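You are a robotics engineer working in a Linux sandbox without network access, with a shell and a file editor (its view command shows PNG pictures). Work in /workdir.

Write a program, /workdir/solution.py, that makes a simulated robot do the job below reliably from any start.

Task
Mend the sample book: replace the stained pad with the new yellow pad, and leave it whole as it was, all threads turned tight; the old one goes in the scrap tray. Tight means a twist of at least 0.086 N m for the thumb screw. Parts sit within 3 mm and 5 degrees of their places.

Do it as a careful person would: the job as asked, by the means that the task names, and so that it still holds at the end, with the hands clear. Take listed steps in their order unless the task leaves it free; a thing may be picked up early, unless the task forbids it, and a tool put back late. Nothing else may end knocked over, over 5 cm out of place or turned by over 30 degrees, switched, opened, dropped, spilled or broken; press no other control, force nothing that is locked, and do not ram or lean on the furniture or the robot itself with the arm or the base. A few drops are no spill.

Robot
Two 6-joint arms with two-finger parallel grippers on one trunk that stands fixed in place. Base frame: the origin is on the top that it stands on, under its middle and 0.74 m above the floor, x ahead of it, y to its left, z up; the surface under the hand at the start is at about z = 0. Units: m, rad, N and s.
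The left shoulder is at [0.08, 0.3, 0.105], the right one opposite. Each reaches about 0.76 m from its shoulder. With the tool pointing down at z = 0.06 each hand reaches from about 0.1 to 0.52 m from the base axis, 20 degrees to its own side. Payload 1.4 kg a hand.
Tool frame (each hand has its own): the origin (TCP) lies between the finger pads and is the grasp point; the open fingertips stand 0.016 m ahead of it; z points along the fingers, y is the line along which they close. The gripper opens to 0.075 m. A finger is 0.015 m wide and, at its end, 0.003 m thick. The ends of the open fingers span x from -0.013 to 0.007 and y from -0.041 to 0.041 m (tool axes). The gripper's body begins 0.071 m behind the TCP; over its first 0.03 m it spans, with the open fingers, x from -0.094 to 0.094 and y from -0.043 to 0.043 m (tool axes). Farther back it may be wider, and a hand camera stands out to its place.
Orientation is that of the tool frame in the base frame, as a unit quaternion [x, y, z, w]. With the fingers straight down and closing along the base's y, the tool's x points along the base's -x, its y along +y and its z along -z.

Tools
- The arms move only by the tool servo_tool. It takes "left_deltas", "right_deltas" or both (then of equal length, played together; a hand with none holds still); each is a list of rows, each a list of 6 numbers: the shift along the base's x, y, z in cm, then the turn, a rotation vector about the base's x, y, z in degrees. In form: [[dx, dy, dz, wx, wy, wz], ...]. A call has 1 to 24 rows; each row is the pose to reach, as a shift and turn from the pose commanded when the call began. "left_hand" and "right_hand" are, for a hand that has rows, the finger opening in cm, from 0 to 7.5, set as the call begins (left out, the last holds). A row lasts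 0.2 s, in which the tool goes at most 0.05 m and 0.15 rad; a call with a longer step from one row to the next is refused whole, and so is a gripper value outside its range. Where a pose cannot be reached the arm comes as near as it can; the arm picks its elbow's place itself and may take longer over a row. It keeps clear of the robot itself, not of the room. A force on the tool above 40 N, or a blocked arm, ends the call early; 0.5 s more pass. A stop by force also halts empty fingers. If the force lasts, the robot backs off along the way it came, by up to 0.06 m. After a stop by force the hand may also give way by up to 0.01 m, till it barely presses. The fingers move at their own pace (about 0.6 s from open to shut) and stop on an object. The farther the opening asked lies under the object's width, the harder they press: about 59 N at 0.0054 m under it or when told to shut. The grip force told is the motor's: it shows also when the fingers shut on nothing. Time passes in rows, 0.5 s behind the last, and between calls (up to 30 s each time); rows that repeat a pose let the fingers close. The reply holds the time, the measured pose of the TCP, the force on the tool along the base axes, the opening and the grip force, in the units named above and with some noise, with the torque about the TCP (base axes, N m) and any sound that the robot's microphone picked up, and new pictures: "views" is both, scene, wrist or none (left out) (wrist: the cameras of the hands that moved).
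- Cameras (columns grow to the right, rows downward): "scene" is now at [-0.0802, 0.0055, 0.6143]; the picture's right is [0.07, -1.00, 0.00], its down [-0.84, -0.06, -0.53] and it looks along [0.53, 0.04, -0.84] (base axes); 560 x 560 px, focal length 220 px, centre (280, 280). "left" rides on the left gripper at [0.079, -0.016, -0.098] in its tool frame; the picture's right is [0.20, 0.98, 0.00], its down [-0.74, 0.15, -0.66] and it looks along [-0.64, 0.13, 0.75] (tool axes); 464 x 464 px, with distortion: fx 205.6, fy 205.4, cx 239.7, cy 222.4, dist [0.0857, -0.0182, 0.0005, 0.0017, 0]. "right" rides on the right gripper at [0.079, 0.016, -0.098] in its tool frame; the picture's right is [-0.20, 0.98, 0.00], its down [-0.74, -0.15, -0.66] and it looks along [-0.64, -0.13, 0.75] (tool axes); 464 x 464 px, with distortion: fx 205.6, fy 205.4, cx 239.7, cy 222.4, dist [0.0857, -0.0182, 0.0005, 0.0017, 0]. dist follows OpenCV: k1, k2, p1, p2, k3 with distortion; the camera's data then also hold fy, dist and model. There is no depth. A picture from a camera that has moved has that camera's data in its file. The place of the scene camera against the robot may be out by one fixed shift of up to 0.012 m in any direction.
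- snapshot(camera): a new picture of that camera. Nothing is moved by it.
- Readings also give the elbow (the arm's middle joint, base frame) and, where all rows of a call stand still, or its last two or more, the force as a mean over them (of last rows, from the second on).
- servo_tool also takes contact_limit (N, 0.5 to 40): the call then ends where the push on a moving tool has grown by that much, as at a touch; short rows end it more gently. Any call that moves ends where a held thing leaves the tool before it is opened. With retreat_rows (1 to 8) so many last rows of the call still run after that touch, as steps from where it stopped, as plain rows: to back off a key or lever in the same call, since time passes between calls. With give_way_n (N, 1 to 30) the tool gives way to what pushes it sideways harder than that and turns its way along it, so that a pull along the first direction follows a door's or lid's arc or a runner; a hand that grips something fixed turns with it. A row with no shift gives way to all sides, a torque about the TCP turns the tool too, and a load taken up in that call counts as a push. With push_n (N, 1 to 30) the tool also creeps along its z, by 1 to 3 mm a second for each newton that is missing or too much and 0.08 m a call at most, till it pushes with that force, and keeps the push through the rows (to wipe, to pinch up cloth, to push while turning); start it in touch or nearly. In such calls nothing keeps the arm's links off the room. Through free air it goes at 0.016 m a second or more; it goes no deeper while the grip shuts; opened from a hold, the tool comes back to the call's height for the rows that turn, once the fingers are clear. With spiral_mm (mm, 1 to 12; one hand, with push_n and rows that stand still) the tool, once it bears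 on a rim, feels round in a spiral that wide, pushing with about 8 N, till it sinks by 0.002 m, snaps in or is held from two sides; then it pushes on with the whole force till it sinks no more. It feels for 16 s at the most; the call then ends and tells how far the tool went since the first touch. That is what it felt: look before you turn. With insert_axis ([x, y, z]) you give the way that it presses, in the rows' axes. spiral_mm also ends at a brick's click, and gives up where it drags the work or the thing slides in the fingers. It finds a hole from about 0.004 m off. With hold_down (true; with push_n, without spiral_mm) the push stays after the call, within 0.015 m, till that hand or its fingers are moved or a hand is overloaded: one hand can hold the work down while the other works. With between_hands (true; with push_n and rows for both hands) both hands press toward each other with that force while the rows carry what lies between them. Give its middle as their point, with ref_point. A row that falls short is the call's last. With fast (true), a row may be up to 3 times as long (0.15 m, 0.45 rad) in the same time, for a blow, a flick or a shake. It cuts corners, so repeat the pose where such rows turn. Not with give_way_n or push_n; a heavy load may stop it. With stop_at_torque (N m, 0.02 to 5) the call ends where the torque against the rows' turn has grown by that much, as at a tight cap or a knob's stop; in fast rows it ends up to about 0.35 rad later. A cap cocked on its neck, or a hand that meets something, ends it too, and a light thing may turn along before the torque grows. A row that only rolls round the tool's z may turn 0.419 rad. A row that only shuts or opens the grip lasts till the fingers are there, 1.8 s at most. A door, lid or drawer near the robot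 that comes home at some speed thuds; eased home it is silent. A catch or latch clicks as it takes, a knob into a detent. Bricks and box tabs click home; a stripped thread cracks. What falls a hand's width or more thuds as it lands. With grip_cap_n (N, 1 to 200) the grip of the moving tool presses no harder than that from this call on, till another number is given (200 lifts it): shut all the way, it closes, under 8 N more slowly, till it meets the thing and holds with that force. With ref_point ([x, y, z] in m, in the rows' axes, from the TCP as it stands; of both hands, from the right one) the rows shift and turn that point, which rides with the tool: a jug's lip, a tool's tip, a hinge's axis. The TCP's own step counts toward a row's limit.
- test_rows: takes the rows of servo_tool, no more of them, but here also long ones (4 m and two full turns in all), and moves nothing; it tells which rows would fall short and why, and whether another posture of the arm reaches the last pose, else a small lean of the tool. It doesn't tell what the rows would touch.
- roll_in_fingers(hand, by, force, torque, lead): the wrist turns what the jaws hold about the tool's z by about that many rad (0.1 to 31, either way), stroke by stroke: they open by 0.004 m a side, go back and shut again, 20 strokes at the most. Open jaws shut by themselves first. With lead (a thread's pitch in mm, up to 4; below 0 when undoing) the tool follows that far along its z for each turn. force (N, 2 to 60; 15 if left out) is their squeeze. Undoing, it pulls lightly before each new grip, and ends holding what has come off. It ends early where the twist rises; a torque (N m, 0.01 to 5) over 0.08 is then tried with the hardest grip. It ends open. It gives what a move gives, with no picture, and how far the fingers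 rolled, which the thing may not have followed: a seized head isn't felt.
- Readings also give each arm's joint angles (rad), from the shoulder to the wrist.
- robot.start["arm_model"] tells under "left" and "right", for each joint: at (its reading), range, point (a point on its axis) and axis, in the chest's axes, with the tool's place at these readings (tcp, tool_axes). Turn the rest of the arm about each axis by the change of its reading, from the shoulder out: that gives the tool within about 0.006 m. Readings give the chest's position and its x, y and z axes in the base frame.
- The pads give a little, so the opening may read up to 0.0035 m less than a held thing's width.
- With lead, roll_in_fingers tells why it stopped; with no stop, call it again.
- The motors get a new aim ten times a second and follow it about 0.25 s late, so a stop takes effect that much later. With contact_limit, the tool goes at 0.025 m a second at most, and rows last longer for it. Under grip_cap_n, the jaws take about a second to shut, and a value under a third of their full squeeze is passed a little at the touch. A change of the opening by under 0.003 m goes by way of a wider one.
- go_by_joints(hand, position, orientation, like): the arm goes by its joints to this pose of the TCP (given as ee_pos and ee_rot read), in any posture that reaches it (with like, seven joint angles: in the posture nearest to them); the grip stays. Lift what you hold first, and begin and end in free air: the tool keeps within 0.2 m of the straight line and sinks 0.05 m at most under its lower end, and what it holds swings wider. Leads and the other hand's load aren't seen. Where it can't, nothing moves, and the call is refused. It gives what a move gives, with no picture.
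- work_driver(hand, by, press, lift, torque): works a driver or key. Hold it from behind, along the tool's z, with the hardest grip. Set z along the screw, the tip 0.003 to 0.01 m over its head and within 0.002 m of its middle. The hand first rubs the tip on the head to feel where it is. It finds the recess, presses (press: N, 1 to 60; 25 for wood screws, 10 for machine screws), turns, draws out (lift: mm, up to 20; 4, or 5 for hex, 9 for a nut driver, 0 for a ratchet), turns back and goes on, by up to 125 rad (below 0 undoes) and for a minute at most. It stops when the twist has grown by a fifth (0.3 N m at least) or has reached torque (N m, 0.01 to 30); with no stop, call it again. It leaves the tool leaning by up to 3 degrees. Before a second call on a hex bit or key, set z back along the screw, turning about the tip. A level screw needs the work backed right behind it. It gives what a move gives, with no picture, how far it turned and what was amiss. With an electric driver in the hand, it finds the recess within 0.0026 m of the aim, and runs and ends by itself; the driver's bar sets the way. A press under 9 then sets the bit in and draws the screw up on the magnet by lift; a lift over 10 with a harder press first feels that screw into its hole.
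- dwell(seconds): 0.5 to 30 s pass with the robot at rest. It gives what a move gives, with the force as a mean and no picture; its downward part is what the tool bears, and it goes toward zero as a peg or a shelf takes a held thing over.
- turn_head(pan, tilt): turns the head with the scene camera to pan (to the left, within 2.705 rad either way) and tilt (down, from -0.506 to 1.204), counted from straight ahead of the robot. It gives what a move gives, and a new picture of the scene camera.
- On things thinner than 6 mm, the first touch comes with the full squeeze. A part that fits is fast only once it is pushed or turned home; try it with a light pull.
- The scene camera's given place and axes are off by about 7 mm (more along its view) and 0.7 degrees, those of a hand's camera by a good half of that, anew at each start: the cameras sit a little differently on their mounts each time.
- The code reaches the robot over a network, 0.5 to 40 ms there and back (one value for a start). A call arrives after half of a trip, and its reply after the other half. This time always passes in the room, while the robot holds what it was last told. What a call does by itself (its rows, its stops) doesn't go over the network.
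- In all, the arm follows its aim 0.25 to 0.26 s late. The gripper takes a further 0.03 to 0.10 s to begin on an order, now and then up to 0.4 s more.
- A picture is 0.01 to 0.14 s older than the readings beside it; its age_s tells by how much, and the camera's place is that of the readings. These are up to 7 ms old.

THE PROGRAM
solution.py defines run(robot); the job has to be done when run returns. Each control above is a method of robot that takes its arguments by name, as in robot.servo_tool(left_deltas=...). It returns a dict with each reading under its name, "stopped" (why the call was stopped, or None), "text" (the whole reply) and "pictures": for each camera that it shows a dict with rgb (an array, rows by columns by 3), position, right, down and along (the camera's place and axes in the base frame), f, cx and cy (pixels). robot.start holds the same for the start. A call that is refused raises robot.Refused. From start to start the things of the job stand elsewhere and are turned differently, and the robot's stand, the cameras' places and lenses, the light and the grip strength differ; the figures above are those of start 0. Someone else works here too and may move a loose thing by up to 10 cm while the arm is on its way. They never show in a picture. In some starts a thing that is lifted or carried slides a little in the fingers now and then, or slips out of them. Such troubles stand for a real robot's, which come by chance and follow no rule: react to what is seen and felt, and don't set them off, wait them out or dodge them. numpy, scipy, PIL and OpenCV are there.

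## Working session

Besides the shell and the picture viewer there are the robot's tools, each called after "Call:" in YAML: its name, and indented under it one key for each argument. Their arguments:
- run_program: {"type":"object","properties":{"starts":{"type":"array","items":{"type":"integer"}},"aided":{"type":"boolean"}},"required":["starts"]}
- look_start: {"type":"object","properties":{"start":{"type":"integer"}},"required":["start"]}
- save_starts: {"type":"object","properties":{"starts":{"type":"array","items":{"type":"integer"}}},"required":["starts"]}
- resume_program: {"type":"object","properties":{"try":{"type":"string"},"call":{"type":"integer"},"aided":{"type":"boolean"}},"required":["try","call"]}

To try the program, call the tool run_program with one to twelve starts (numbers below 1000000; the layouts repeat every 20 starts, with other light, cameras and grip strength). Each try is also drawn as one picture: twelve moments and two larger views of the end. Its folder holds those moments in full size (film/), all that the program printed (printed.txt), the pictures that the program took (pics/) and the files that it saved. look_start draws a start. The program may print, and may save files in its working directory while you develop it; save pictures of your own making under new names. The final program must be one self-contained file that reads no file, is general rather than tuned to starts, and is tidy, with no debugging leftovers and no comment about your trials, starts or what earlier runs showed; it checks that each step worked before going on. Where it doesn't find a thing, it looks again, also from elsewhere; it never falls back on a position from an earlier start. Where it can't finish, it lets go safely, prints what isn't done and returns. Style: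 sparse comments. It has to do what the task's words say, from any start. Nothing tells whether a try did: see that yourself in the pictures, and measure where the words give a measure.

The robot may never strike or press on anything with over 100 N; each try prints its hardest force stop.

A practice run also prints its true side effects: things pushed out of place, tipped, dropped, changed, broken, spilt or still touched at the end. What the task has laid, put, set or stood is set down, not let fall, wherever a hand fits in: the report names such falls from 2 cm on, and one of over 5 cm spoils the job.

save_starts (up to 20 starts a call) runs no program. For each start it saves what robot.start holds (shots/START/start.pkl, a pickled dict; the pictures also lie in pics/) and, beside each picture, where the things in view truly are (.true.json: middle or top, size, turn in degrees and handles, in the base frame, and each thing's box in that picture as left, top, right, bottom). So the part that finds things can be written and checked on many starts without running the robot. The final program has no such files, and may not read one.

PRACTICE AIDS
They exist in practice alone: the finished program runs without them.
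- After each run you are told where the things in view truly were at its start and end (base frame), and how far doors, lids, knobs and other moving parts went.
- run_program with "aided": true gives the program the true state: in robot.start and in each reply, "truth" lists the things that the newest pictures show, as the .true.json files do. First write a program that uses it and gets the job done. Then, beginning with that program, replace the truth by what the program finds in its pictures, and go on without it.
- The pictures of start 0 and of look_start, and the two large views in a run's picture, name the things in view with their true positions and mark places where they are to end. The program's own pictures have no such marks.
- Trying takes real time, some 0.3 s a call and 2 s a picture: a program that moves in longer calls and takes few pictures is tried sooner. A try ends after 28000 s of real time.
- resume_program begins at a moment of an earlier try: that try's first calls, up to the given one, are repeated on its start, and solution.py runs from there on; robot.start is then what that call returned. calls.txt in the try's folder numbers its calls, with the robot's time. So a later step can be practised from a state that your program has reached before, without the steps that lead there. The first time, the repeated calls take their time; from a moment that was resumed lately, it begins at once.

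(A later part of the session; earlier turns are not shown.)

```bash
cd /workdir; cat src/d_arm.py src/e_world.py; sed -n 88,112p src/c_vision.py
```

```text
from c_vision import *
# ---------------------------------------------------------------- moving

JOINTS = [0, 1, 3, 4, 5, 6]
FRICTION = np.array([6, 19, 16, 10, 10, 12]) * 1e-3     # rad by which each joint trails its command
PULSE = np.array([7, 32, 22, 10, 14, 14]) * 1e-3       # rad of a one-row pulse at which each joint breaks loose
COARSE = np.array([250, 200, 500, 60, 60, 60])          # per rad: how much rather the other joints make a correction
PLAY = 0.003                                            # rad of backlash to either side, at a guess
TIP = 17 * MM
OFFSETS, FOOTING, SAG, BACKLASH, MOUNT = slice(0, 6), slice(6, 12), slice(12, 16), slice(16, 22), slice(22, 28)


class Trouble(Exception):
    pass


class Chain:
    """The arm's kinematics as the motors read them, in the base frame."""

    def __init__(self, start, hand):
        model = start['arm_model'][hand]
        chest = frame(np.array(start['chest axes']).T, start['chest position'])
        self.rest = np.array(model['at'])[JOINTS]
        self.low, self.high = np.array(model['range'])[JOINTS].T
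        self.points = carry(chest, np.array(model['point'])[JOINTS])
        axes = np.array(model['axis'])[JOINTS] @ chest[:3, :3].T
        self.axes = axes / np.linalg.norm(axes, axis=1)[:, None]
        self.tool = chest @ frame(Rotation.from_matrix(np.array(model['tool_axes']).T).as_matrix(), model['tcp'])

    def forward(self, q):
        T, axes, points = np.eye(4), np.zeros((6, 3)), np.zeros((6, 3))
        for j, (axis, point, turn) in enumerate(zip(self.axes, self.points, q - self.rest)):
            axes[j], points[j] = T[:3, :3] @ axis, carry(T, point)
            R = rot(axis * turn)
            T = T @ frame(R, point - R @ point)
        T = T @ self.tool
        return T, np.vstack([np.cross(axes, T[:3, 3] - points).T, axes.T])

    def margin(self, q):
        return -1. if q is None else min((q - self.low).min(), (self.high - q).min())

    def inside(self, q, margin):
        return np.clip(q, self.low + margin, self.high - margin)


class Arm:
    """One arm. error holds what pictures have taught about it, in the parts that the slices above name."""

    def __init__(self, job, name):
        self.job, self.name, self.side = job, name, 1 if name == 'left' else -1
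        self.chain = Chain(job.robot.start, name)
        self.q = self.held = self.grip = self.span = None
        self.away = True
        self.route, self.shots = [], []
        self.pulse, self.bias, self.slack = np.array([PULSE, PULSE]), np.zeros(6), np.zeros(6)
        self.read(job.robot.start)
        self.aim = self.chain.forward(self.q)[0]
        self.rest_load = self.load(*self.chain.forward(self.q))
        self.finger_mount = inv(self.told) @ View(job.robot.start['pictures'][name]).told
        mount = spread(0.3, 0.35)
        mount[:3, :3] += np.outer(self.finger_mount[:3, 3], self.finger_mount[:3, 3]) * 0.012 ** 2
        self.error = np.zeros(28)
        self.error[BACKLASH.start] = PLAY
        self.cov = block_diag(np.diag((np.array([1.2, 1.5, 1.5, 2, 2, 2.5]) * DEG) ** 2),
                              spread([12, 12, 3], [0.7, 0.7, 0]), np.diag([0.05, 0.1, 0.3, 0.3]) ** 2,
                              np.diag([0.6, 0.3, 0.3, 0.3, 0.3, 0.3]) ** 2 * PLAY ** 2, mount)

    def read(self, reply):
        self.told = frame(Rotation.from_quat(reply[self.name + '_ee_rot']).as_matrix(), reply[self.name + '_ee_pos'])
        self.opening, self.squeeze = reply[self.name + '_gripper_width'], reply[self.name + '_gripper_force']
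        self.twist = reply[self.name + '_ft_torque'][2]
        q = np.array(reply[self.name + '_joint angles'])[JOINTS]
        T, J = self.chain.forward(q)
        w = np.repeat([1e4, 1.2e3], 3)
        q = q + np.linalg.lstsq(np.vstack([J * w[:, None], 2e3 * np.eye(6)]),
                                np.r_[gap(self.told, T) * w, np.zeros(6)], rcond=None)[0]
        if self.q is not None:
            step = np.abs(q - self.q)
            for a, b in zip([self.q, *self.route], [*self.route, q]):
                self.slack = (self.slack + (b - a) / PLAY).clip(-1, 1)
            self.cov[:6, :6] += np.diag((np.minimum(step, 0.002) * (step > 0.0008) + 0.008 * step) ** 2)
        self.q, self.route = q, []

    def anchor(self):
        """Commands the pose at which the arm stands, since after a stop the commanded pose is not known."""
        q = self.chain.inside(self.q, 0.02)
        self.aim = self.chain.forward(q)[0]
        self.job.call('go_by_joints', hand=self.name, position=self.aim[:3, 3].tolist(), like=np.insert(q, 2, 0).tolist(),
                      orientation=Rotation.from_matrix(self.aim[:3, :3]).as_quat().tolist())

    @staticmethod
    def load(T, J):
        return (J[2] + np.cross(J[3:].T, T[:3, :3] @ [-0.04, 0, -0.11])[:, 2])[1:5]

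    def model(self, q):
        """True tool pose at these readings, with its derivatives by the joints and by the error terms."""
        load = self.load(*self.chain.forward(q)) - self.rest_load
        sag = np.r_[0, load * self.error[SAG], 0]
        T, J = self.chain.forward(q + self.error[OFFSETS] + sag - self.slack * self.error[BACKLASH])
        shoulder = frame(p=self.chain.points[0])
        footing = moved(self.job.base @ shoulder, self.error[FOOTING])
        T, J = footing @ inv(shoulder) @ T, np.kron(np.eye(2), footing[:3, :3]) @ J
        return T, J, np.hstack([J, lever(T[:3, 3] - footing[:3, 3]), J[:, 1:5] * load, -J * self.slack])

    @property
    def mount(self):
        return moved(np.eye(4), self.error[MOUNT]) @ self.finger_mount

    @property
    def tool(self):
        return self.model(self.q)[0]

    def joints_for(self, T, q=None):
        q = np.array(self.chain.rest if q is None else q)
        for _ in range(30):
            now, J, _ = self.model(q)
            miss = gap(T, now)
            if np.abs(miss).max() < 2e-5:
                return q
            d = np.linalg.solve(J.T @ J + 1e-6 * np.eye(6), J.T @ miss)
            q += d * min(1, 0.5 / np.abs(d).max())
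        return None

    def margin(self, T):
        return self.chain.margin(self.joints_for(T))

    def reaches(self, *poses):
        return all(self.margin(T) > 0.08 for T in poses)

    def bearing(self, point):
        d = point - carry(self.job.base, self.chain.points[0])
        return np.arctan2(d[1], d[0])

    def eased(self, T, q=None, margin=0.035):
        """Joints for T, leaning the tool outward as far as the reach asks for."""
        axis = rot(UP * self.bearing(T[:3, 3])) @ [0, -1, 0]
        for lean in np.arange(0, 30, 1.5) * DEG:
            found = self.joints_for(frame(rot(axis * lean) @ T[:3, :3], T[:3, 3]), q)
            if self.chain.margin(found) >= margin:
                return found
        raise Trouble(f'the {self.name} arm cannot reach its goal')

    def play(self, path, opening=None, **options):
        """Commands these joint positions in turn, as rows of servo_tool."""
        poses, pace = [self.aim], 3 if options.get('fast') else 1
        for q in path:
            T = self.chain.forward(self.chain.inside(q + self.bias, 0.01))[0]
            before, d = poses[-1], gap(T, poses[-1])
            n = int(max(np.linalg.norm(d[:3]) / 0.045, np.linalg.norm(d[3:]) / 0.14) / pace) + 1
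            poses += [moved(before, d * (k + 1) / n) for k in range(n)]
        if opening is not None:
            options[self.name + '_hand'] = round(float(np.clip(opening * 100, 0, 7.5)), 2)
        for i in range(1, len(poses), 20):
            part = poses[i:i + 20]
            options[self.name + '_deltas'] = [(gap(T, self.aim) * np.repeat([100, 1 / DEG], 3)).tolist() for T in part]
            reply = self.job.call('servo_tool', **options)
            self.aim = part[-1]
            self.check(reply)

    def check(self, reply):
        """Raises a trouble if a move was cut short or the load is gone."""
        why = reply['stopped'] or ('a row fell short' if 'short by' in reply['text'] else '')
        thing = self.held
        dropped = thing and (self.opening < self.span - 4 * MM or 'left the tool' in why)
        if dropped:
            self.held, thing.lost = None, True
        if why:
            self.anchor()
        if dropped:
            raise Trouble(f'the {thing.name} slipped out of the fingers')
        if why:
            raise Trouble(f'the {self.name} arm was stopped ({why})')

    def follow(self, path, **options):
        """Goes along a joint path, leading each joint by its friction."""
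        path = np.array([self.q, *path])
        lead = 0.8 * FRICTION * np.tanh(np.diff(path, axis=0) / 0.0015)
        rows, self.route = path[1:] + lead, list(path[1:-2])
        self.play([*rows, rows[-1], path[-1]], **options)

    def line(self, T, speed=0.02):
        """A joint path that takes the tool straight to T, at about speed (m a row)."""
        start, end = self.tool, self.eased(T)
        length = max(np.linalg.norm(T[:3, 3] - start[:3, 3]), 0.2 * np.abs(end - self.q).max())
        n = int(1.5 * length / speed) + 2
        path = [self.q]
        for t in (1 - np.cos(np.pi * np.arange(1, n) / n)) / 2:
            R = self.model(self.q + t * (end - self.q))[0][:3, :3]
            path.append(self.eased(frame(R, start[:3, 3] + t * (T[:3, 3] - start[:3, 3])), path[-1], 0.01))
        return path[1:] + [end]

    def glide(self, T, speed=0.02, **options):
        """Goes straight to T through free air, and learns from where it lands how the arm sags."""
        path = self.line(T, speed)
        went = np.abs(path[-1] - self.q) > 0.01
        self.follow(path, **options)
        self.bias += 0.25 * went * (path[-1] - self.q).clip(-0.015, 0.015)

    def trim(self, T, tolerance, offset=np.eye(4), tries=12):
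        """Brings the frame at offset from the tool to T by short pulses; tolerance is in mm and degrees."""
        weight = 1 / (np.array(tolerance) * np.repeat([MM, DEG], 3))
        for _ in range(tries):
            tool, J, _ = self.model(self.q)
            miss = gap(T, tool @ offset) * weight
            if np.abs(miss).max() < 1:
                return True
            J = lever(tool[:3, :3] @ offset[:3, 3]) @ J * weight[:, None]
            free = np.ones(6, bool)
            for _ in range(3):
                A = J * free
                step = np.linalg.solve(A.T @ A + np.diag((COARSE * 0.3) ** 2), A.T @ miss)
                ahead = np.where(step > 0, self.chain.high - self.q, self.q - self.chain.low)
                free &= (np.linalg.norm(J * step, axis=0) > 0.4) & (np.abs(step) > PULSE / 25) & (ahead > 0.02)
            if not free.any():
                break
            before, way, size = self.q, np.sign(step) * free, np.abs(step).clip(0, 0.02)
            which = (way > 0).astype(int), np.arange(6)
            self.play([before + way * (self.pulse[which] + 1.2 * size), before + way * size])
            went = (self.q - before) * way
            self.pulse[which] += free * np.where(went < 0.0005, 0.15 * PULSE, 0.5 * (size - went).clip(-0.01, 0.004))
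            self.pulse = self.pulse.clip(0.3 * PULSE, 2 * PULSE)
        return False

    def press(self, depth):
        """Lowers the tool by the shoulder alone, which keeps it from straying sideways."""
        shoulder = np.eye(6)[1] / -self.model(self.q)[1][2, 1]
        lead = np.sign(shoulder * depth) * FRICTION
        steps = np.linspace(0, depth, int(abs(depth) / (1.5 * MM)) + 2)
        self.play([self.q + lead + shoulder * d for d in [*steps, depth, depth]])

    def rise(self, lift, speed=0.005):
        """Lifts the tool straight up by at least this much."""
        goal = raised(self.tool, lift)
        if lift > 4 * MM:
            self.glide(goal, speed)
        for extra in range(7):
            short = goal[2, 3] - self.tool[2, 3]
            if short > MM:
                self.press(-short - extra * MM)

    def fingers(self, opening, **options):
        """Opens or shuts the fingers where the arm stands, and waits until they are there."""
        options[self.name + '_hand'] = round(float(min(opening * 100, 7.5)), 2)
        options[self.name + '_deltas'] = [[0] * 6]
        for _ in range(4):
            reply = self.job.call('servo_tool', **options)
            if reply['stopped']:
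                self.anchor()
            if self.opening > min(opening, 0.075) - 2 * MM if opening else self.squeeze > 15:
                return

    def camera(self):
        """Expected pose of the hand's camera, and how it depends on the error terms."""
        T, _, G = self.model(self.q)
        return T @ self.mount, lever(T[:3, :3] @ self.mount[:3, 3]) @ np.hstack([G, np.kron(np.eye(2), T[:3, :3])])

    def unsettled(self):
        """The covariance of the error terms if something unforeseen has happened to the arm or the board."""
        return self.cov + np.diag(np.r_[np.array([0, 0, 0, 0.5, 0.5, 0.5]) * DEG, np.full(3, 2.5 * MM), np.zeros(19)] ** 2)

    def learn(self, pose, cov):
        """Takes in a fitted camera pose."""
        for _ in range(2):
            expected, G = self.camera()
            S = G @ self.cov @ G.T + 1e-10 * np.eye(6)
            K = self.cov @ G.T @ np.linalg.inv(S)
            self.error = self.error + K @ gap(pose, expected)
        self.cov = self.cov - K @ (S - cov) @ K.T
from d_arm import *
# ---------------------------------------------------------------- keeping track

STILL = spread([0.2, 0.2, 0], [0, 0, 0.12])
JOSTLED = spread([0.7, 0.7, 0], [0, 0, 0.4])
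SHIFTED = spread([3, 3, 0], [0, 0, 3])
ASKEW = spread([2, 2, 3], [3, 3, 2])
SUNK = spread([0.2, 0.2, 3], [1, 1, 0])


class World:
    def __init__(self, robot):
        self.robot, self.luck = robot, np.random.default_rng(0)
        self.board, self.book = make_board(), make_book()
        self.old, self.new = make_pad('stained pad', at(0, 0, GREEN_TOP)), make_pad('new pad', at(*RESTS[0], REST_TOP))
        self.cover, self.tray = make_cover(at(0, 0, PAD_TOP)), make_tray(at(-55, -225, BOARD_TOP))
        self.screws = [*map(Screw, ('left thumb screw', 'right thumb screw'), POSTS, PARKING)]
        self.things = [self.old, self.new, self.cover, self.tray, *self.screws]
        self.bodies = [self.board, self.book, *self.things]
        for thing in (self.old, self.cover, *self.screws):
            self.seat(thing, thing.pose)
        self.new.seat = self.old.seat
        self.base, self.overview, self.jostled = np.eye(4), None, True
        self.arms = [Arm(self, 'left'), Arm(self, 'right')]
        self.left, self.right = self.arms
        for arm in self.arms:
            self.calibrate(arm, robot.start['pictures'][arm.name])

    def known(self, but=None):
        return [body for body in self.bodies if not body.lost and body is not but]

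    def call(self, control, **arguments):
        try:
            reply = getattr(self.robot, control)(**arguments)
        except self.robot.Refused as refusal:
            raise Trouble(f'{control} was refused: {refusal}') from None
        if 'left_ee_pos' in reply:
            for arm in self.arms:
                arm.read(reply)
                if arm.held:
                    arm.held.pose = arm.tool @ arm.grip
        return reply

    def find_board(self):
        picture = self.robot.start['pictures']['scene']
        for pan, dip in ((0, 1), (0.4, 0.9), (-0.4, 0.9), (None, None)):
            view = View(picture)
            found = sweep(view, [], self.bodies, [at(310, 0, 0, a * DEG) for a in range(-20, 21, 4)], grid(130, 250, 6))
            if found:
                view.pose = inv(found[0][1]) @ view.told
                fit(view, spread(np.array([12, 12, 7]), np.array([0.7, 0.7, 3])), self.bodies, self.bodies)
                if self.board.seen > 0.45:
                    where, eye = view.told @ inv(view.pose), view.told[:3, 3]
                    ray = where[:3, 3] - eye
                    self.base = inv(frame(rot(UP * heading(where)), eye - ray * eye[2] / ray[2]))
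                    self.overview = view.pose
                    return True
            if pan is not None:
                picture = self.call('turn_head', pan=pan, tilt=dip)['pictures']['scene']
        raise Trouble('the work board was not found')

    def find_tray(self, view, shifts, turns):
        """The pose near its last one at which the tray's outline best suits the picture."""
        tray = self.tray
        poses = [tray.pose @ at(0, 0, 0, turn * DEG) for turn in turns]
        score, pose = (sweep(view, [self.board], [tray], poses, shifts) or [(0, None)])[0]
        if score < 0.2:
            raise Trouble('the scrap tray was not found')
        return pose

    def calibrate(self, arm, picture):
        """Adds a picture of the empty fingers to those from which the camera's mount is found."""
        view = View(picture)
        arm.shots.append((view, arm.opening))
        arm.finger_mount = find_mount(arm.shots, inv(arm.told) @ view.told)

    def seat(self, thing, pose):
        """Notes that a thing sits on the book's posts, at this pose in the book."""
        thing.holder, thing.seat, thing.pose = self.book, pose, self.book.pose @ pose

    def look(self, arm, loose=None, empty=False):
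        """Takes a picture with the hand's camera and updates the arm, its load, the book and the loose things.

        loose gives the covariance of each body that may be off its place; empty also finds the camera's mount."""
        picture = self.call('snapshot', camera=arm.name)['pictures'][arm.name]
        if empty:
            self.calibrate(arm, picture)
        view = View(picture)
        view.pose, G = arm.camera()
        cov, wider = (G @ c @ G.T + 1e-10 * np.eye(6) for c in (arm.cov, arm.unsettled()))
        hand = make_hand(arm.tool, arm.opening, 1.2)
        hands = [hand] + [make_hand(other.tool, other.opening, 8) for other in self.arms if other is not arm]
        hidden = arm.held in (self.new, self.cover, self.old)
        self.book.cov = (None, STILL, JOSTLED)[1 + self.jostled - hidden]
        for thing in self.things:
            thing.cov = JOSTLED
            if thing.holder is self.book:
                thing.pose, thing.cov = self.book.pose @ thing.seat, STILL
        riding = [hand]
        if arm.held:
            arm.held.pose = arm.tool @ arm.grip
            arm.held.cov = spread([1.5, 0.3, 1], [0.5, 2, 0.5], arm.tool[:3, :3]) if hidden else None
            riding.append(arm.held)
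        for body, doubt in (loose or {}).items():
            body.cov = doubt
        doubt = 2.5 * np.sqrt(np.trace(cov[3:, 3:]) / 3 + np.trace(cov[:3, :3]) / 0.12)
        swing = min(doubt, 0.2) if doubt > 0.035 else 0
        ways = [(0, cov, 0, NEAR), (1, cov, swing, WIDE), (4, wider, 0, FAR)]
        if best_fit(view, self.known() + hands, self.known(), riding, ways) == 2 or self.board.seen < 0.3:
            arm.cov = arm.unsettled()
        if self.board.seen < 0.3:
            raise Trouble(f'the {arm.name} camera does not see the board as expected')
        arm.learn(view.pose, view.cov)
        if arm.held in self.screws and arm.grip[2, 2] < -0.95:
            far_edge(view, self.known() + hands, arm.held, hand.pose[:3, 0])
        if arm.held:
            arm.grip = arm.mount @ inv(view.pose) @ arm.held.pose
        self.jostled, view.hands = False, hands
        return view
def outline(view, bodies, wanted, step=3., margin=2.5):
    """Points on the visible outlines of the wanted bodies, step pixels apart, with the stuff expected on either side."""
    parts = []
    for k, body in enumerate(wanted):
        eye = carry(inv(body.pose), view.pose[:3, 3])
        for solid in (s for s in body.solids if s.trust):
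            front = (solid.planes[:, :3] @ eye + solid.planes[:, 3] > 0)[solid.sides]
            m = (front.sum(1) == 1)[solid.edge]
            parts.append((carry(body.pose, solid.points[m]), solid.runs[m] @ body.pose[:3, :3].T,
                          np.full(m.sum(), k), np.full(m.sum(), solid.trust), np.full(m.sum(), solid.stuff),
                          40 * len(parts) + solid.group[m]))
    E = dict(zip(('X', 'along', 'body', 'trust', 'own', 'edge'), map(np.concatenate, zip(*parts))))
    E['uv'] = view.pixel(E['X'])
    E = pick(E, view.inside(E['uv'], 6) & ((E['X'] - view.pose[:3, 3]) @ view.pose[:3, 2] > 0.02))
    way = np.linalg.norm(view.pixel(E['X'] + E['along']) - E['uv'], axis=1).cumsum()
    E = pick(E, np.diff(way // step, prepend=0) > 0)
    E['n'] = view.normals(E['X'], E['along'])
    across = np.array([-margin, -0.3, 0.3, margin])[:, None]
    depth, stuff, facing = cast(view.pose[:3, 3], view.ray(E['uv'][:, None] + across * E['n'][:, None]), bodies)
    E['sides'] = stuff[:, 1:3]
    E['clean'] = ((facing[:, [0, 3]] * facing[:, [1, 2]]).sum(-1) > 0.7).all(1)
    ok = (stuff[:, 0] == stuff[:, 1]) & (stuff[:, 2] == stuff[:, 3]) & (stuff[:, 1] != stuff[:, 2])
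    nearer = np.linalg.norm(E['X'] - view.pose[:3, 3], axis=1)[:, None] - depth[:, 1:3]
    ok &= (nearer < np.where(E['sides'] == E['own'][:, None], 12, 3) * MM).all(1)
    ok &= (E['sides'] == E['own'][:, None]).any(1) & ((stuff >= 0) & (stuff != STUFF['hand'])).all(1)
```

```bash
cd /workdir; sed -n 1,330p src/f_job.py
```

```text
from e_world import *
# ---------------------------------------------------------------- the job

CLEAR = 92 * MM             # height of the TCP at which the empty fingers pass over everything
CARRY = 54 * MM             # height of the underside of a carried thing
HOLD = 21.5 * MM            # of the TCP over the collar of a gripped screw
SQUEEZE = 26                # N; the fingers slip on a screw's head at about 0.011 N m for each newton
TIGHT = 0.12                # N m over the wrist's own friction
FIRST_TURN, LAST_TURNS = 100 * DEG, 25 * DEG
ROUGH, FINE = (1.2, 1.2, 2, 2, 2, 4), (0.3, 0.3, 1.5, 1.5, 1.5, 0.2)
LOOKOUTS = list(product((-60, 70), (-230, -80, 80, 230)))
# where a hole is sought in turn (mm along and across the camera's view, which judges distance worst)
AIMS = np.array([(0, 0), (8, 0), (-8, 0), (0, 7), (0, -7), (15, 0), (-15, 0), (8, 8), (-8, -8), (8, -8), (-8, 8),
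                 (22, 0), (-22, 0)]) / 10
CLEARINGS = [(-80, 50), (-80, -50), (70, 135), (70, -135)]


def screw_grip(screw, yaw):
    return frame(pointing(yaw), screw.pose[:3, 3] + UP * HOLD)


def flat_grip(side, lean, low, along=0.):
    """The tool in the frame of a pad or cover, gripping across it with the fingertips low over its underside."""
    R = pointing(side * np.pi / 2, lean)
    tips = np.array([[5 * MM, 0, TIP], [-8 * MM, 0, TIP]]) @ R.T
    return frame(R, [0, along - (R @ [-3 * MM, 0, 12 * MM])[1], low - tips[:, 2].min()])


def cheapest(options, works):
    """Of (cost, *option) tuples, the cheapest option that works, or None."""
    return next((option for _, *option in sorted(options, key=lambda o: o[0]) if works(*option)), None)


class Hands(World):
    """Moving, gripping and searching, whatever the thing."""

    def travel(self, arm, T, height=CLEAR, **options):
        """Goes up to this height, across, and down to T."""
        arm.rise(height - 3 * MM - arm.tool[2, 3], 0.01)
        arm.glide(raised(T, max(height - T[2, 3], 0)), 0.025, **options)
        if T[2, 3] < height:
            arm.glide(T, 0.01)

    def withdraw(self, arm):
        if not arm.away:
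            home = carry(self.base, np.array([0.27, arm.side * 0.35, 0.13]))
            self.travel(arm, frame(pointing(heading(self.base)), home), 0.105)
            arm.away = True

    def use(self, arm):
        """Clears the way for this arm."""
        self.withdraw(self.right if arm is self.left else self.left)
        arm.away = False
        return arm

    def begin(self, arm):
        """Finds the mount of the hand's camera and the arm's errors, on the way to the book."""
        self.use(arm).anchor()
        self.look(arm)
        for x, y, z, yaw in ((0, 190, 120, 20), (-20, 130, 110, 70), (0, 90, 110, 30)):
            arm.glide(frame(pointing(-arm.side * yaw * DEG), np.array([x, arm.side * y, z]) * MM))
            self.look(arm, empty=True)
        return self.board.seen > 0.5

    def survey(self, thing, spot):
        """Clues to a thing in pictures of a spot from three sides."""
        spot = np.r_[np.clip(spot, [-0.13, -0.33], [0.09, 0.33]), CLEAR]
        arm, clues = self.use(self.left if spot[1] > -0.02 else self.right), []
        for yaw in arm.bearing(spot) + arm.side * np.array([-60, 0, 60]) * DEG:
            self.travel(arm, frame(pointing(yaw), spot), opening=0.075)
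            view = self.look(arm)
            clues.append(Clue(view, self.known() + view.hands, thing))
        return clues

    def locate(self, thing):
        """Finds a thing that is lost, first where it was last, then all over the board."""
        if not thing.lost:
            return
        is_screw, last = thing in self.screws, thing.pose[:2, 3]
        seat = thing.on_post(THREAD) if is_screw else thing.seat
        seats = [raised(self.book.pose @ seat, dz * MM) for dz in ((0, 4, -3) if is_screw else (0,))]
        places, room = seats + ([thing.hole] if is_screw else []), relief(self.known())
        for spot in [last, *sorted(np.array(LOOKOUTS) * MM, key=lambda spot: np.linalg.norm(spot - last))]:
            for _ in range(2):
                clues = self.survey(thing, spot)
                pose = hunt(clues, thing, room, places, self.luck)
                evidence = [] if pose is None else np.concatenate([clue.evidence(pose) for clue in clues])
                found = np.sum(evidence) > max(0.3 * np.count_nonzero(evidence), 200 if is_screw else 4000)
                self.hunted(clues, thing, pose, evidence)
                if not found or np.linalg.norm(pose[:2, 3] - spot) < 0.06:
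                    break
                spot = pose[:2, 3]
            if found:
                thing.pose, thing.lost, thing.sought, thing.holder = pose, False, True, None
                if any(pose is place for place in seats):
                    self.seat(thing, seat)
                return
        raise Trouble(f'the {thing.name} was not found')

    def lose(self, thing, why):
        thing.lost, thing.holder = True, None
        raise Trouble(f'the {thing.name} {why}')

    def confirm(self, thing, share=0.3):
        """Gives up a thing that the last look did not show, unless a search has only just found it there."""
        sought, thing.sought = thing.sought, False
        if thing.seen < share and not sought:
            self.lose(thing, 'is not in its place')

    def close_on(self, arm, thing, pose, tolerance, loose=None):
        """Brings the open fingers to pose(), which may change with each look, and shuts them."""
        for _ in range(4):
            self.look(arm, loose)
            if within(pose(), arm.tool, 1.5 * np.array(tolerance)):
                break
            if arm.trim(pose(), tolerance) and tolerance is ROUGH:
                break
        arm.fingers(0, grip_cap_n=self.squeeze)
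        self.jostled = thing.holder is self.book
        if not -4 * MM < arm.opening - thing.width < 2 * MM:
            self.lose(thing, 'is not between the fingers as it should be')

    def hold(self, arm, thing):
        """Notes that the thing now rides in the fingers, which have centred and squared it."""
        grip = inv(arm.tool) @ thing.pose
        if thing not in self.screws:
            R = align(grip[:3, 0], grip[:3, 0] * [0, 1, 0]) @ grip[:3, :3]
        elif abs(grip[1, 2]) < 0.35:
            R = align(grip[:3, 2], grip[:3, 2] * [1, 0, 1]) @ grip[:3, :3]
        else:
            R = grip[:3, :3]
        arm.held, arm.span, thing.holder = thing, arm.opening, None
        arm.grip = frame(R, carry(grip, thing.middle) * [1, 0, 1] - R @ thing.middle)

    def let_go(self, arm, spare=16 * MM):
        if arm.held:
            arm.play([arm.q])
        arm.held = None
        arm.fingers(arm.opening + spare)

    def offer(self, arm, goal, depth, tolerance, attempt):
        """Aims the held thing at goal(), over the last depth of which it runs in a hole or on the posts, and lowers it
        till it is in or bears on the rim. Each attempt aims a little differently. Returns the height that is left."""
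        thing = arm.held
        ends = np.array([(0, 0, -SHANK)] if thing in self.screws else [(x, y, 0) for x, y in POSTS]) * MM
        key, hover = frame(p=ends.mean(0)), (5 if thing in self.screws else 3) * MM
        ahead = (goal() @ inv(arm.grip))[:3, 0] * [1, 1, 0]
        aim = AIMS[attempt % len(AIMS)] + [-0.15 if thing in self.screws else 0.35, 0]
        shift = aim @ [ahead, np.cross(UP, ahead)] * MM

        def height():
            return (carry(thing.pose, ends) - carry(goal(), ends))[:, 2].max()

        arm.rise(depth + hover - height(), 0.003)
        for _ in range(5):
            self.look(arm)
            tool, J, _ = arm.model(arm.q)
            way = (lever((thing.pose @ key)[:3, 3] - tool[:3, 3]) @ J)[:3, 1]
            above = frame(p=shift + UP * depth + way / way[2] * hover) @ goal() @ key
            if within(above, thing.pose @ key, 1.3 * np.array(tolerance)):
                break
            if not within(above, thing.pose @ key, (4, 4, 4, 4, 4, 8)):
                arm.glide(raised(above, MM) @ inv(arm.grip @ key), 0.004)
            arm.trim(above, tolerance, arm.grip @ key)
        self.debug('above', thing, goal())
        if not within(above, thing.pose @ key, (4, 4, 4, 5, 5, 20)):
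            raise Trouble(f'the {thing.name} could not be brought over its place')
        arm.press(height() - depth + min(depth, 4 * MM) + 3 * MM)
        self.jostled = True
        self.debug('pressed', thing, goal())
        if 2 * MM < height() < depth - MM:
            arm.glide(raised(goal(), -2 * MM) @ inv(arm.grip), 0.002)
        self.look(arm)
        self.debug('down', thing, goal())
        return height()


class Screwing(Hands):
    """The thumb screws: out of the posts, into the block, and back."""

    def swing_room(self, arm, screw):
        """The yaws between which the hand can turn about the screw's post."""
        top = screw.on_post(THREAD)[:3, 3] + UP * HOLD
        yaws = arm.bearing(top) + np.arange(-100, 101, 10) * DEG
        good = np.r_[0, [arm.margin(frame(pointing(yaw), top)) > 0.04 for yaw in yaws], 0]
        runs = np.flatnonzero(np.diff(good)).reshape(-1, 2)
        if not len(runs):
            return 0., 0.
        first, last = runs[np.diff(runs).argmax()]
        return yaws[first], yaws[last - 1]

    def arm_for(self, screw):
        """The arm that turns this screw best, and the yaws between which it does."""
        arm, low, high = max(((arm, *self.swing_room(arm, screw)) for arm in self.arms),
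                             key=lambda option: option[2] - option[1] + 0.15 * option[0].side)
        if high - low < 30 * DEG:
            raise Trouble(f'the {screw.name} is out of reach')
        return self.use(arm), low, high

    def swing(self, arm, tool, centre, angle, rise, step):
        """Turns the hand from the pose tool about the upright through centre."""
        path = [arm.q]
        for t in np.linspace(0, 1, int(abs(angle) / step) + 3)[1:]:
            T = frame(rot(UP * angle * t), centre + UP * rise * t) @ frame(p=-centre) @ tool
            path.append(arm.eased(T, path[-1], 0.02))
        arm.follow(path[1:], fast=True)
        arm.bias += 0.25 * (path[-1] - arm.q).clip(-0.015, 0.015) * (arm.opening > 0.03)

    def regrip(self, arm, screw, yaw, tolerance=ROUGH):
        """Brings the open hand round a screw in its post to this yaw, and grips it."""
        centre = screw.pose[:3, 3]
        if arm.opening < 0.03:
            self.let_go(arm)
        if np.linalg.norm(arm.tool[:3, 3] - centre - UP * HOLD) < 8 * MM:
            now = arm.bearing(centre)
            now += (heading(arm.tool) - now) % (2 * np.pi) - np.pi
            self.swing(arm, raised(screw_grip(screw, now), 2 * MM), centre, yaw - now, -2 * MM, 0.3)
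        else:
            self.travel(arm, raised(screw_grip(screw, yaw), 22 * MM), opening=0.04)
            self.look(arm)
            arm.glide(screw_grip(screw, yaw), 0.008)
        self.close_on(arm, screw, lambda: screw_grip(screw, yaw), tolerance)

    def turn(self, arm, screw, yaw, angle):
        """Turns the gripped screw from this yaw of the hand, pressing on it lightly."""
        turns, (aside, _, ahead) = angle / (2 * np.pi), (inv(arm.tool) @ screw.pose)[:3, 3]
        tool = frame(pointing(yaw), screw.pose[:3, 3]) @ frame(p=[-aside, 0, 2 * MM - ahead])
        self.swing(arm, tool, screw.pose[:3, 3], angle, PITCH * turns, 0.22)
        self.seat(screw, screw.on_post(screw.turns + turns))

    def is_fast(self, arm, screw, seat):
        """Pulls lightly at the held screw. If the book follows, sets it back and lets go of the screw."""
        book, start = self.book.pose, arm.tool
        arm.rise(3.4 * MM)
        lift = arm.tool[2, 3] - start[2, 3]
        try:
            self.look(arm, {self.book: ASKEW})
            follows = carry(self.book.pose, seat[:3, 3])[2] - seat[2, 3]
        finally:
            self.book.pose = book
        self.debug(f'lifted {lift * 1000:.1f} follows {follows * 1000:.1f}', screw, book)
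        if lift > 2 * MM and follows < 0.4 * lift:
            return False
        arm.press(lift + 2 * MM)
        self.let_go(arm)
        self.seat(screw, seat)
        return True

    def unscrew(self, screw):
        """Turns the screw out, and returns the arm that holds it."""
        arm, low, high = self.arm_for(screw)
        # the strokes without a test end short of the thread's end, so the screw is never left loose in the post
        safe = 2 * np.pi * (THREAD - screw.turns) - 30 * DEG
        count = int(np.ceil(safe / (high - low)))
        for _ in range(count):
            self.regrip(arm, screw, low)
            self.turn(arm, screw, low, safe / count)
        for _ in range(int(2 * np.pi * (THREAD + 1) / (high - low))):
            self.regrip(arm, screw, low, (0.6, 0.6, 1.5, 1.5, 1.5, 4))
            self.turn(arm, screw, low, high - low)
            self.look(arm)
            self.hold(arm, screw)
            if not self.is_fast(arm, screw, screw.seat):
                return arm
        raise Trouble(f'the {screw.name} would not come out')

    def parking_grip(self, arm, screw, grip):
        """The tool that holds a screw, gripped so, as upright in its hole as the reach allows; None if it cannot."""
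        room, hand, mouth = relief(self.known(screw)), hand_points(screw.width, 0.04), screw.hole[:3, 3]
        bearing, slant, options = arm.bearing(mouth), np.arctan2(-grip[0, 2], -grip[2, 2]), []
        leans = {np.clip(slant, -limit, limit) for limit in np.array([36, 28, 20]) * DEG}
        for outward, lean, yaw in product(range(0, 13, 2), leans, [*range(60, 111, 10), *range(-110, -59, 10)]):
            R = rot(rot(UP * bearing) @ [0, -outward * DEG, 0]) @ pointing(bearing + yaw * DEG, lean)
            tool = frame(R, mouth - R @ grip[:3, 3])
            if tilt(tool @ grip) < 15 * DEG and room(tool, hand).min() > 0:
                margin = arm.margin(raised(tool, (SHANK + 5) * MM))
                options.append((tilt(tool @ grip) / DEG - 10 * min(margin, 0.3) + 3 * (yaw < 0), tool, margin))
        return (cheapest(options, lambda tool, margin: margin > 0.08) or [None])[0]

    def convey(self, arm, above):
        """Carries the held screw between its post and the block, to the pose above."""
        screw, height = arm.held, CARRY + SHANK * MM
        arm.rise(min(height - screw.pose[2, 3], 12 * MM))
        R = max(screw.pose, above, key=lambda pose: pose[0, 3])[:3, :3]
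        way = frame(R, (screw.pose[:3, 3] + above[:3, 3]) / 2 * [1, 1, 0] + UP * height)
        arm.glide(way @ inv(arm.grip), 0.015)
        arm.glide(above @ inv(arm.grip), 0.01)

    def park(self, arm, from_post):
        """Stands the held screw in its hole of the block, or else lays it down for a better grip."""
        screw = arm.held
        tool = self.parking_grip(arm, screw, arm.grip)
        if tool is None:
            return self.lay_down(arm)
        R = (tool @ arm.grip)[:3, :3]
        goal = frame(R, screw.hole[:3, 3] + R @ UP * SHANK * MM * 0.7 * [1, 1, 0])
        if from_post:
            self.convey(arm, raised(goal, (SHANK + 6) * MM))
        else:
            self.travel(arm, raised(goal, (SHANK + 7) * MM) @ inv(arm.grip))
        if all(self.offer(arm, lambda: goal, SHANK * MM, (0.5, 0.5, 1.5, 3, 3, 10), k) > 5 * MM for k in range(len(AIMS))):
            return self.lay_down(arm)
        self.let_go(arm)
        screw.pose = screw.hole
        arm.rise(15 * MM)
        self.look(arm, {screw: ASKEW})
        self.debug('parked', screw, screw.hole)
        if screw.seen < 0.3 or not within(screw.pose, screw.hole, (4, 4, 3.5, 12, 12, 180)):
            self.lose(screw, 'does not stand in the block')
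        screw.pose = at(*screw.pose[:2, 3] / MM, BLOCK_TOP)

    def lay_down(self, arm):
        """Lays the held screw on its side in a free place, where it can be gripped well."""
        screw, options = arm.held, []
        room, hand = relief(self.known(screw)), hand_points(arm.opening, arm.opening + 12 * MM)
        for spot in (at(x, y, BOARD_TOP) for x, y in CLEARINGS):
            if room(spot, grid(28, 28, 2)).min() < -MM:
                continue
            bearing = arm.bearing(spot[:3, 3])
            for yaw, lean in product(range(-100, 101, 20), range(-30, 37, 6)):
                tool = frame(pointing(bearing + yaw * DEG, lean * DEG), spot[:3, 3])
                tool = raised(tool, -room(tool @ arm.grip, screw.skin).min())
                pose, drop = tool @ arm.grip, max(MM - room(tool, hand).min(), 0)
                cost = (abs(tilt(pose) / DEG - 51) + 30 * abs(pose[:2, 2] @ [np.cos(bearing), np.sin(bearing)])
                        + 4 * drop / MM + 50 * np.linalg.norm(pose[:3, 3] - screw.pose[:3, 3]))
                options.append((cost, raised(tool, drop)))
        best = cheapest(options, lambda tool: arm.reaches(tool, raised(tool, 30 * MM)))
        if not best:
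            raise Trouble(f'there is no place to lay the {screw.name} down')
        self.travel(arm, raised(best[0], 12 * MM))
```

```bash
cd /workdir; sed -n 330,660p src/f_job.py
```

```text
        self.travel(arm, raised(best[0], 12 * MM))
        self.look(arm)
        arm.glide(raised(best[0], -MM), 0.003)
        self.let_go(arm, 12 * MM)
        screw.lost = True
        arm.rise(20 * MM)

    def pick_up(self, screw):
        """Grips a screw that lies about, as nearly from the top of its head as can be, and returns the arm."""
        room, axis, middle = relief(self.known(screw)), screw.pose[:3, 2], carry(screw.pose, screw.middle)
        hands, options = {opening: hand_points(screw.width, opening) for opening in (0.04, 0.034, 0.029)}, []
        for yaw, lean in product(np.arctan2(axis[1], axis[0]) + np.arange(24) * 15 * DEG, range(-32, 39, 4)):
            R = pointing(yaw, lean * DEG)
            _, skew, along = np.abs(axis @ R) * [1, 1, np.sign(-axis @ R[:, 2])]
            for arm, up, opening in product(self.arms, range(7), hands):
                cost = np.arccos(along) / DEG + 3 * up + (0.04 - opening) / MM + 100 * skew + 200 * (skew > 0.3)
                cost += 3 * (arm is not (self.left if middle[1] > 0 else self.right))
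                if skew < 0.3 or (lean == 0 and opening > 0.03):
                    options.append((cost, arm, frame(R, middle + UP * up * MM - R @ [-1.5 * MM, 0, 11 * MM]), opening))
        best = cheapest(options, lambda arm, tool, opening: room(tool, hands[opening]).min() > 0.5 * MM
                        and arm.reaches(tool, raised(tool, 25 * MM)))
        if not best:
            self.lose(screw, 'lies where the fingers cannot get at it')
        arm, tool, opening = best
        offset = tool[:3, 3] - middle

        def grip():
            return frame(tool[:3, :3], carry(screw.pose, screw.middle) + offset)

        self.travel(self.use(arm), raised(tool, 25 * MM), opening=opening)
        self.look(arm, {screw: SHIFTED})
        arm.glide(raised(grip(), 2 * MM), 0.005)
        self.close_on(arm, screw, grip, (0.7, 0.7, 0.8, 2, 2, 3))
        self.look(arm)
        self.hold(arm, screw)
        self.debug(f'picked up, slant {np.arctan2(-arm.grip[0, 2], -arm.grip[2, 2]) / DEG:.0f} skew {arm.grip[1, 2]:.2f}', screw, np.eye(4))
        arm.rise(20 * MM)
        return arm

    def take_out(self, screw):
        """Brings the screw a step nearer to standing in the block, and tells whether it stands there."""
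        def parked():
            return not screw.lost and not screw.holder and within(screw.pose, screw.hole, (4, 4, 1, 1, 1, 180))

        self.locate(screw)
        if screw.holder:
            self.park(self.unscrew(screw), True)
        elif not parked():
            self.park(self.pick_up(screw), False)
        return parked()

    def start(self, screw):
        """Takes the screw from the block to its post, and tells whether its thread has taken."""
        if not self.take_out(screw):
            return False
        arm, low, high = self.arm_for(screw)
        first = self.parking_grip(arm, screw, inv(frame(pointing(0.), UP * HOLD)))
        if first is None:
            raise Trouble(f'the {screw.name} is out of reach')

        def grip():
            return frame(first[:3, :3], screw.pose[:3, 3] - first[:3, 2] * HOLD)

        self.travel(arm, raised(grip(), 12 * MM), opening=0.04)
        self.look(arm, {screw: SHIFTED})
        self.confirm(screw)
        arm.glide(grip(), 0.005)
        self.close_on(arm, screw, grip, (0.6, 0.6, 1, 1.5, 1.5, 4))
        self.look(arm)
        self.debug('gripped', screw, np.eye(4))
        self.hold(arm, screw)
        seat = screw.on_post(THREAD, high + heading(frame(pointing(0.)) @ arm.grip))
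        depth = (POST_TOP + SHANK) * MM - seat[2, 3]
        self.convey(arm, raised(self.book.pose @ seat, 10 * MM))
        self.save('over' + screw.name[0])
        for _ in range(4):
            left = self.offer(arm, lambda: self.book.pose @ seat, depth, (0.3, 0.3, 1.5, 1.5, 1.5, 5), screw.offers)
            screw.offers += 1
            self.swing(arm, raised(arm.tool, -6 * MM), carry(screw.pose, -UP * SHANK * MM), -FIRST_TURN, 0, 0.22)
            self.look(arm)
            self.debug('turned', screw, self.book.pose @ seat)
            if self.is_fast(arm, screw, screw.on_post(THREAD - FIRST_TURN / (2 * np.pi))):
                return True
            # a touch above the post's rim shows that the screw has slid down in the fingers
            arm.grip = inv(arm.tool) @ raised(screw.pose, -max(left - depth, 0))
        self.park(arm, True)
        return False

    def screw_in(self, screw):
        """Runs the screw down in long strokes, then in short ones until the wrist feels it tight."""
        screw.started = screw.started and screw.holder or self.start(screw)
        if not screw.started:
            return False
        self.save('in' + screw.name[0])
        arm, low, high = self.arm_for(screw)
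        free, twists = 2 * np.pi * screw.turns - 40 * DEG, [0.08]
        count = int(np.ceil(free / (high - low)))
        for _ in range(count):
            self.regrip(arm, screw, high)
            self.turn(arm, screw, high, -free / count)
            twists.append(arm.twist)
            self.debug(f'twist {arm.twist}', screw, self.book.pose)
        yaw, felt = low, 0
        for stroke in range(60):
            if yaw - LAST_TURNS < low:
                yaw, self.squeeze = high, SQUEEZE * (1 if stroke < 30 else 1.5)
                self.regrip(arm, screw, yaw)
            self.turn(arm, screw, yaw, -LAST_TURNS)
            yaw -= LAST_TURNS
            felt = felt + 1 if arm.twist > np.median(twists) + TIGHT else 0
            self.debug(f'short twist {arm.twist}', screw, self.book.pose)
            if felt == 2:
                break
        self.let_go(arm)
        self.squeeze = SQUEEZE
        arm.rise(15 * MM)
        self.seat(screw, screw.on_post(0))
        self.look(arm, {screw: SUNK})
        self.debug('tight', screw, self.book.pose)
        proud = screw.pose[2, 3] - COVER_TOP * MM
        if felt < 2 or proud > 2.8 * MM:
            screw.started = False
            self.seat(screw, screw.on_post(proud / PITCH))
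            raise Trouble(f'the {screw.name} did not turn down tight')
        return True


class Job(Screwing):
    """The pads and the cover, and the job as a whole."""

    def __init__(self, robot):
        super().__init__(robot)
        self.squeeze = SQUEEZE

    def free_rests(self, thing):
        """The rests on which nothing else lies, the new pad's own last."""
        room = relief(self.known(thing))
        rests = [at(x, y, REST_TOP) for x, y in RESTS[1:] + RESTS[:1]]
        return [rest for rest in rests if room(rest, grid(40, 92, 3)).min() > -MM]

    def plan_grip(self, thing, goals):
        """An arm, one of the goals, a grip and an opening with which the thing can be taken there."""
        room, options = relief(self.known(thing)), []
        hands = {opening: hand_points(thing.width, opening)
                 for opening in (0.075, thing.width + 10 * MM, thing.width + 6 * MM)}
        parting = hand_points(thing.width, thing.width + 8 * MM)
        lows = np.array((-3, -1, 0.7) if thing is self.cover else (3, 4.5)) * MM
        for arm, side, lean, along in product(self.arms, (-1, 1), range(0, 28, 3), (0, -12, 12, -24, 24, -40, 40)):
            for (k, goal), (i, low), (j, opening) in product(*map(enumerate, (goals, lows, hands))):
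                cost = 60 * k + 40 * (arm is (self.left if thing is self.old else self.right)) + (side == arm.side)
                cost += lean + abs(along) + 8 * i + 6 * j
                options.append((cost, arm, goal, flat_grip(side, lean * DEG, low, along * MM), opening))

        def works(arm, goal, grip, opening):
            return (room(thing.pose @ grip, hands[opening]).min() > 0.5 * MM and room(goal @ grip, parting).min() > 0
                    and arm.reaches(*(raised(pose, height) @ grip for pose in (thing.pose, goal)
                                      for height in (0, CARRY + 3 * MM - pose[2, 3]))))

        return cheapest(options, works) or self.lose(thing, 'lies where the fingers cannot get at it')

    def pick(self, thing, goals):
        """Grips a pad or the cover and carries it over one of the goals; returns the arm and that goal."""
        arm, goal, grip, opening = self.plan_grip(thing, goals)
        loose = None if thing.holder else {thing: SHIFTED}
        self.travel(self.use(arm), thing.pose @ raised(grip, 22 * MM), opening=opening)
        self.look(arm, loose)
        self.debug(f'found {thing.seen:.2f}', thing, np.eye(4))
        self.confirm(thing)
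        arm.glide(thing.pose @ grip, 0.006)
        self.close_on(arm, thing, lambda: thing.pose @ grip, (0.7, 1.5, 0.9, 1.5, 1, 0.7), loose)
        self.look(arm, loose)
        self.hold(arm, thing)
        self.bring(arm, goal)
        return arm, goal

    def bring(self, arm, goal):
        """Lifts the held pad or cover and carries it, level, over goal."""
        thing = arm.held
        arm.rise(CARRY - carry(thing.pose, thing.skin)[:, 2].min(), 0.003)
        self.jostled = True
        self.look(arm)
        self.debug('lifted', thing, np.eye(4))
        arm.glide(raised(goal, CARRY - goal[2, 3]) @ inv(arm.grip), 0.02)

    def put_down(self, arm, goal):
        thing = arm.held
        self.look(arm)
        arm.glide(raised(goal, 8 * MM) @ inv(arm.grip), 0.006)
        self.look(arm)
        arm.trim(raised(goal, 6 * MM), (1.5, 1.5, 3, 1, 1, 1), arm.grip)
        arm.glide(raised(goal, -2.5 * MM) @ inv(arm.grip), 0.002)
        self.look(arm)
        self.debug('down', thing, goal)
        self.let_go(arm, 10 * MM)
        arm.rise(25 * MM)
        self.look(arm, {thing: ASKEW})
        self.debug(f'set {thing.seen:.2f}', thing, goal)
        if thing.seen < 0.3 or not within(thing.pose, goal, (10, 10, 3.5, 3, 6, 8)):
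            self.lose(thing, 'does not lie where it was put')
        thing.pose = at(*thing.pose[:2, 3] / MM, goal[2, 3] / MM, heading(thing.pose))

    def take_off_cover(self):
        self.locate(self.cover)
        self.put_down(*self.pick(self.cover, self.free_rests(self.cover)))
        return True

    def locate_tray(self):
        """Checks the tray's place with the head's camera and, if it has changed, finds it closely with a hand's."""
        for arm in self.arms:
            self.withdraw(arm)
        view, tray = View(self.call('snapshot', camera='scene')['pictures']['scene']), self.tray
        view.pose = self.overview
        pose = self.find_tray(view, grid(126, 126, 3), range(-45, 46, 5))
        self.debug('scene tray', tray, pose)
        if tray.lost or not within(pose, tray.pose, (12, 12, 1, 1, 1, 8)):
            tray.pose, tray.lost = pose, True
            self.travel(self.use(self.right), frame(pointing(90 * DEG), pose[:3, 3] + [0, 0.02, 0.11]), opening=0.075)
            tray.pose = self.find_tray(self.look(self.right), grid(16, 16, 1), range(-8, 9))
            tray.lost, tray.sought = False, True

    def scrap(self):
        """Lays the stained pad in the tray."""
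        def floor():
            return raised(self.tray.pose, (TRAY_FLOOR - BOARD_TOP) * MM)

        self.locate_tray()
        self.locate(self.old)
        if within(inv(floor()) @ self.old.pose, np.eye(4), (18, 16, 3, 3, 6, 15)):
            return True
        arm, _ = self.pick(self.old, [floor()])
        self.look(arm, {self.tray: SHIFTED})
        self.debug(f'tray {self.tray.seen:.2f}', self.tray, np.eye(4))
        self.confirm(self.tray, 0.08)
        self.put_down(arm, floor())
        return False

    def stack(self, thing):
        """Threads the new pad or the cover on the posts."""
        self.locate(thing)
        if thing.holder:
            return True

        def goal():
            return self.book.pose @ thing.seat

        if thing is self.new:
            self.travel(self.use(self.left), raised(self.book.pose @ flat_grip(-1, 0, 0), CLEAR - TIP), opening=0.075)
            self.look(self.left, {self.book: JOSTLED})
            self.look(self.left)
        arm, _ = self.pick(thing, [goal()])
        self.save('over' + thing.name[0])
        depth = POST_TOP * MM - thing.seat[2, 3]
        if all(self.offer(arm, goal, depth, FINE, k) > 2.2 * MM for k in range(len(AIMS))):
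            raise Trouble(f'the {thing.name} would not go on the posts')
        self.let_go(arm, 12 * MM)
        self.seat(thing, thing.seat)
        arm.rise(20 * MM)
        self.look(arm, {thing: ASKEW})
        self.debug(f'stacked {thing.seen:.2f}', thing, goal())
        if thing.seen < 0.3 or not within(thing.pose, goal(), (3, 3, 2.8, 2.6, 3.2, 2.5)):
            self.lose(thing, 'does not sit on the posts')
        return True

    def free_hand(self, arm):
        """Puts away what a hand still holds after a trouble."""
        thing = arm.held
        if thing in self.screws:
            if within(thing.pose, self.book.pose @ thing.on_post(THREAD), (3, 3, 5, 15, 15, 180)):
                arm.press(thing.pose[2, 3] - thing.on_post(THREAD)[2, 3] + 2 * MM)
                self.let_go(arm)
                thing.lost = True
            else:
                self.lay_down(arm)
        elif thing:
            rests = [rest for rest in self.free_rests(thing) if arm.reaches(rest @ inv(arm.grip))]
            if not rests:
                raise Trouble(f'there is no free rest for the {thing.name}')
            rest = min(rests, key=lambda rest: np.linalg.norm(rest[:3, 3] - thing.pose[:3, 3]))
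            self.bring(arm, rest)
            self.put_down(arm, rest)
        elif arm.squeeze > 8 and arm.opening > 3 * MM:
            self.let_go(arm, 10 * MM)

    def achieve(self, step, *arguments):
        """Repeats a step until it tells that it is done."""
        for _ in range(25):
            try:
                for arm in self.arms:
                    self.free_hand(arm)
                if step(*arguments):
                    return True
            except Trouble as trouble:
                print(f'Trouble: {trouble}.')
        return False

    def lower_and_open(self, arm):
        if arm.held:
            arm.press(relief(self.known(arm.held))(arm.held.pose, arm.held.skin).min())
            self.let_go(arm, 10 * MM)

    def finish(self):
        for arm, action in product(self.arms, (self.free_hand, self.lower_and_open, self.withdraw)):
            try:
                action(arm)
            except Trouble as trouble:
                print(f'Trouble: {trouble}.')

    def steps(self):
        return [('find the work board', self.find_board),
                *((f'calibrate the {arm.name} arm', self.begin, arm) for arm in (self.right, self.left)),
                *((f'take out the {screw.name}', self.take_out, screw) for screw in self.screws),
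                ('take off the cover', self.take_off_cover),
                ('put the stained pad in the scrap tray', self.scrap),
                ('put on the new pad', self.stack, self.new),
                ('put on the cover', self.stack, self.cover),
                *((f'turn the {screw.name} tight', self.screw_in, screw) for screw in self.screws)]


def run(robot):
    job = Job(robot)
    steps = job.steps()
    while steps and job.achieve(*steps[0][1:]):
        steps.pop(0)
    job.finish()
    print('Not done: ' + '; '.join(step[0] for step in steps) + '.' if steps else 'The sample book is mended.')
```

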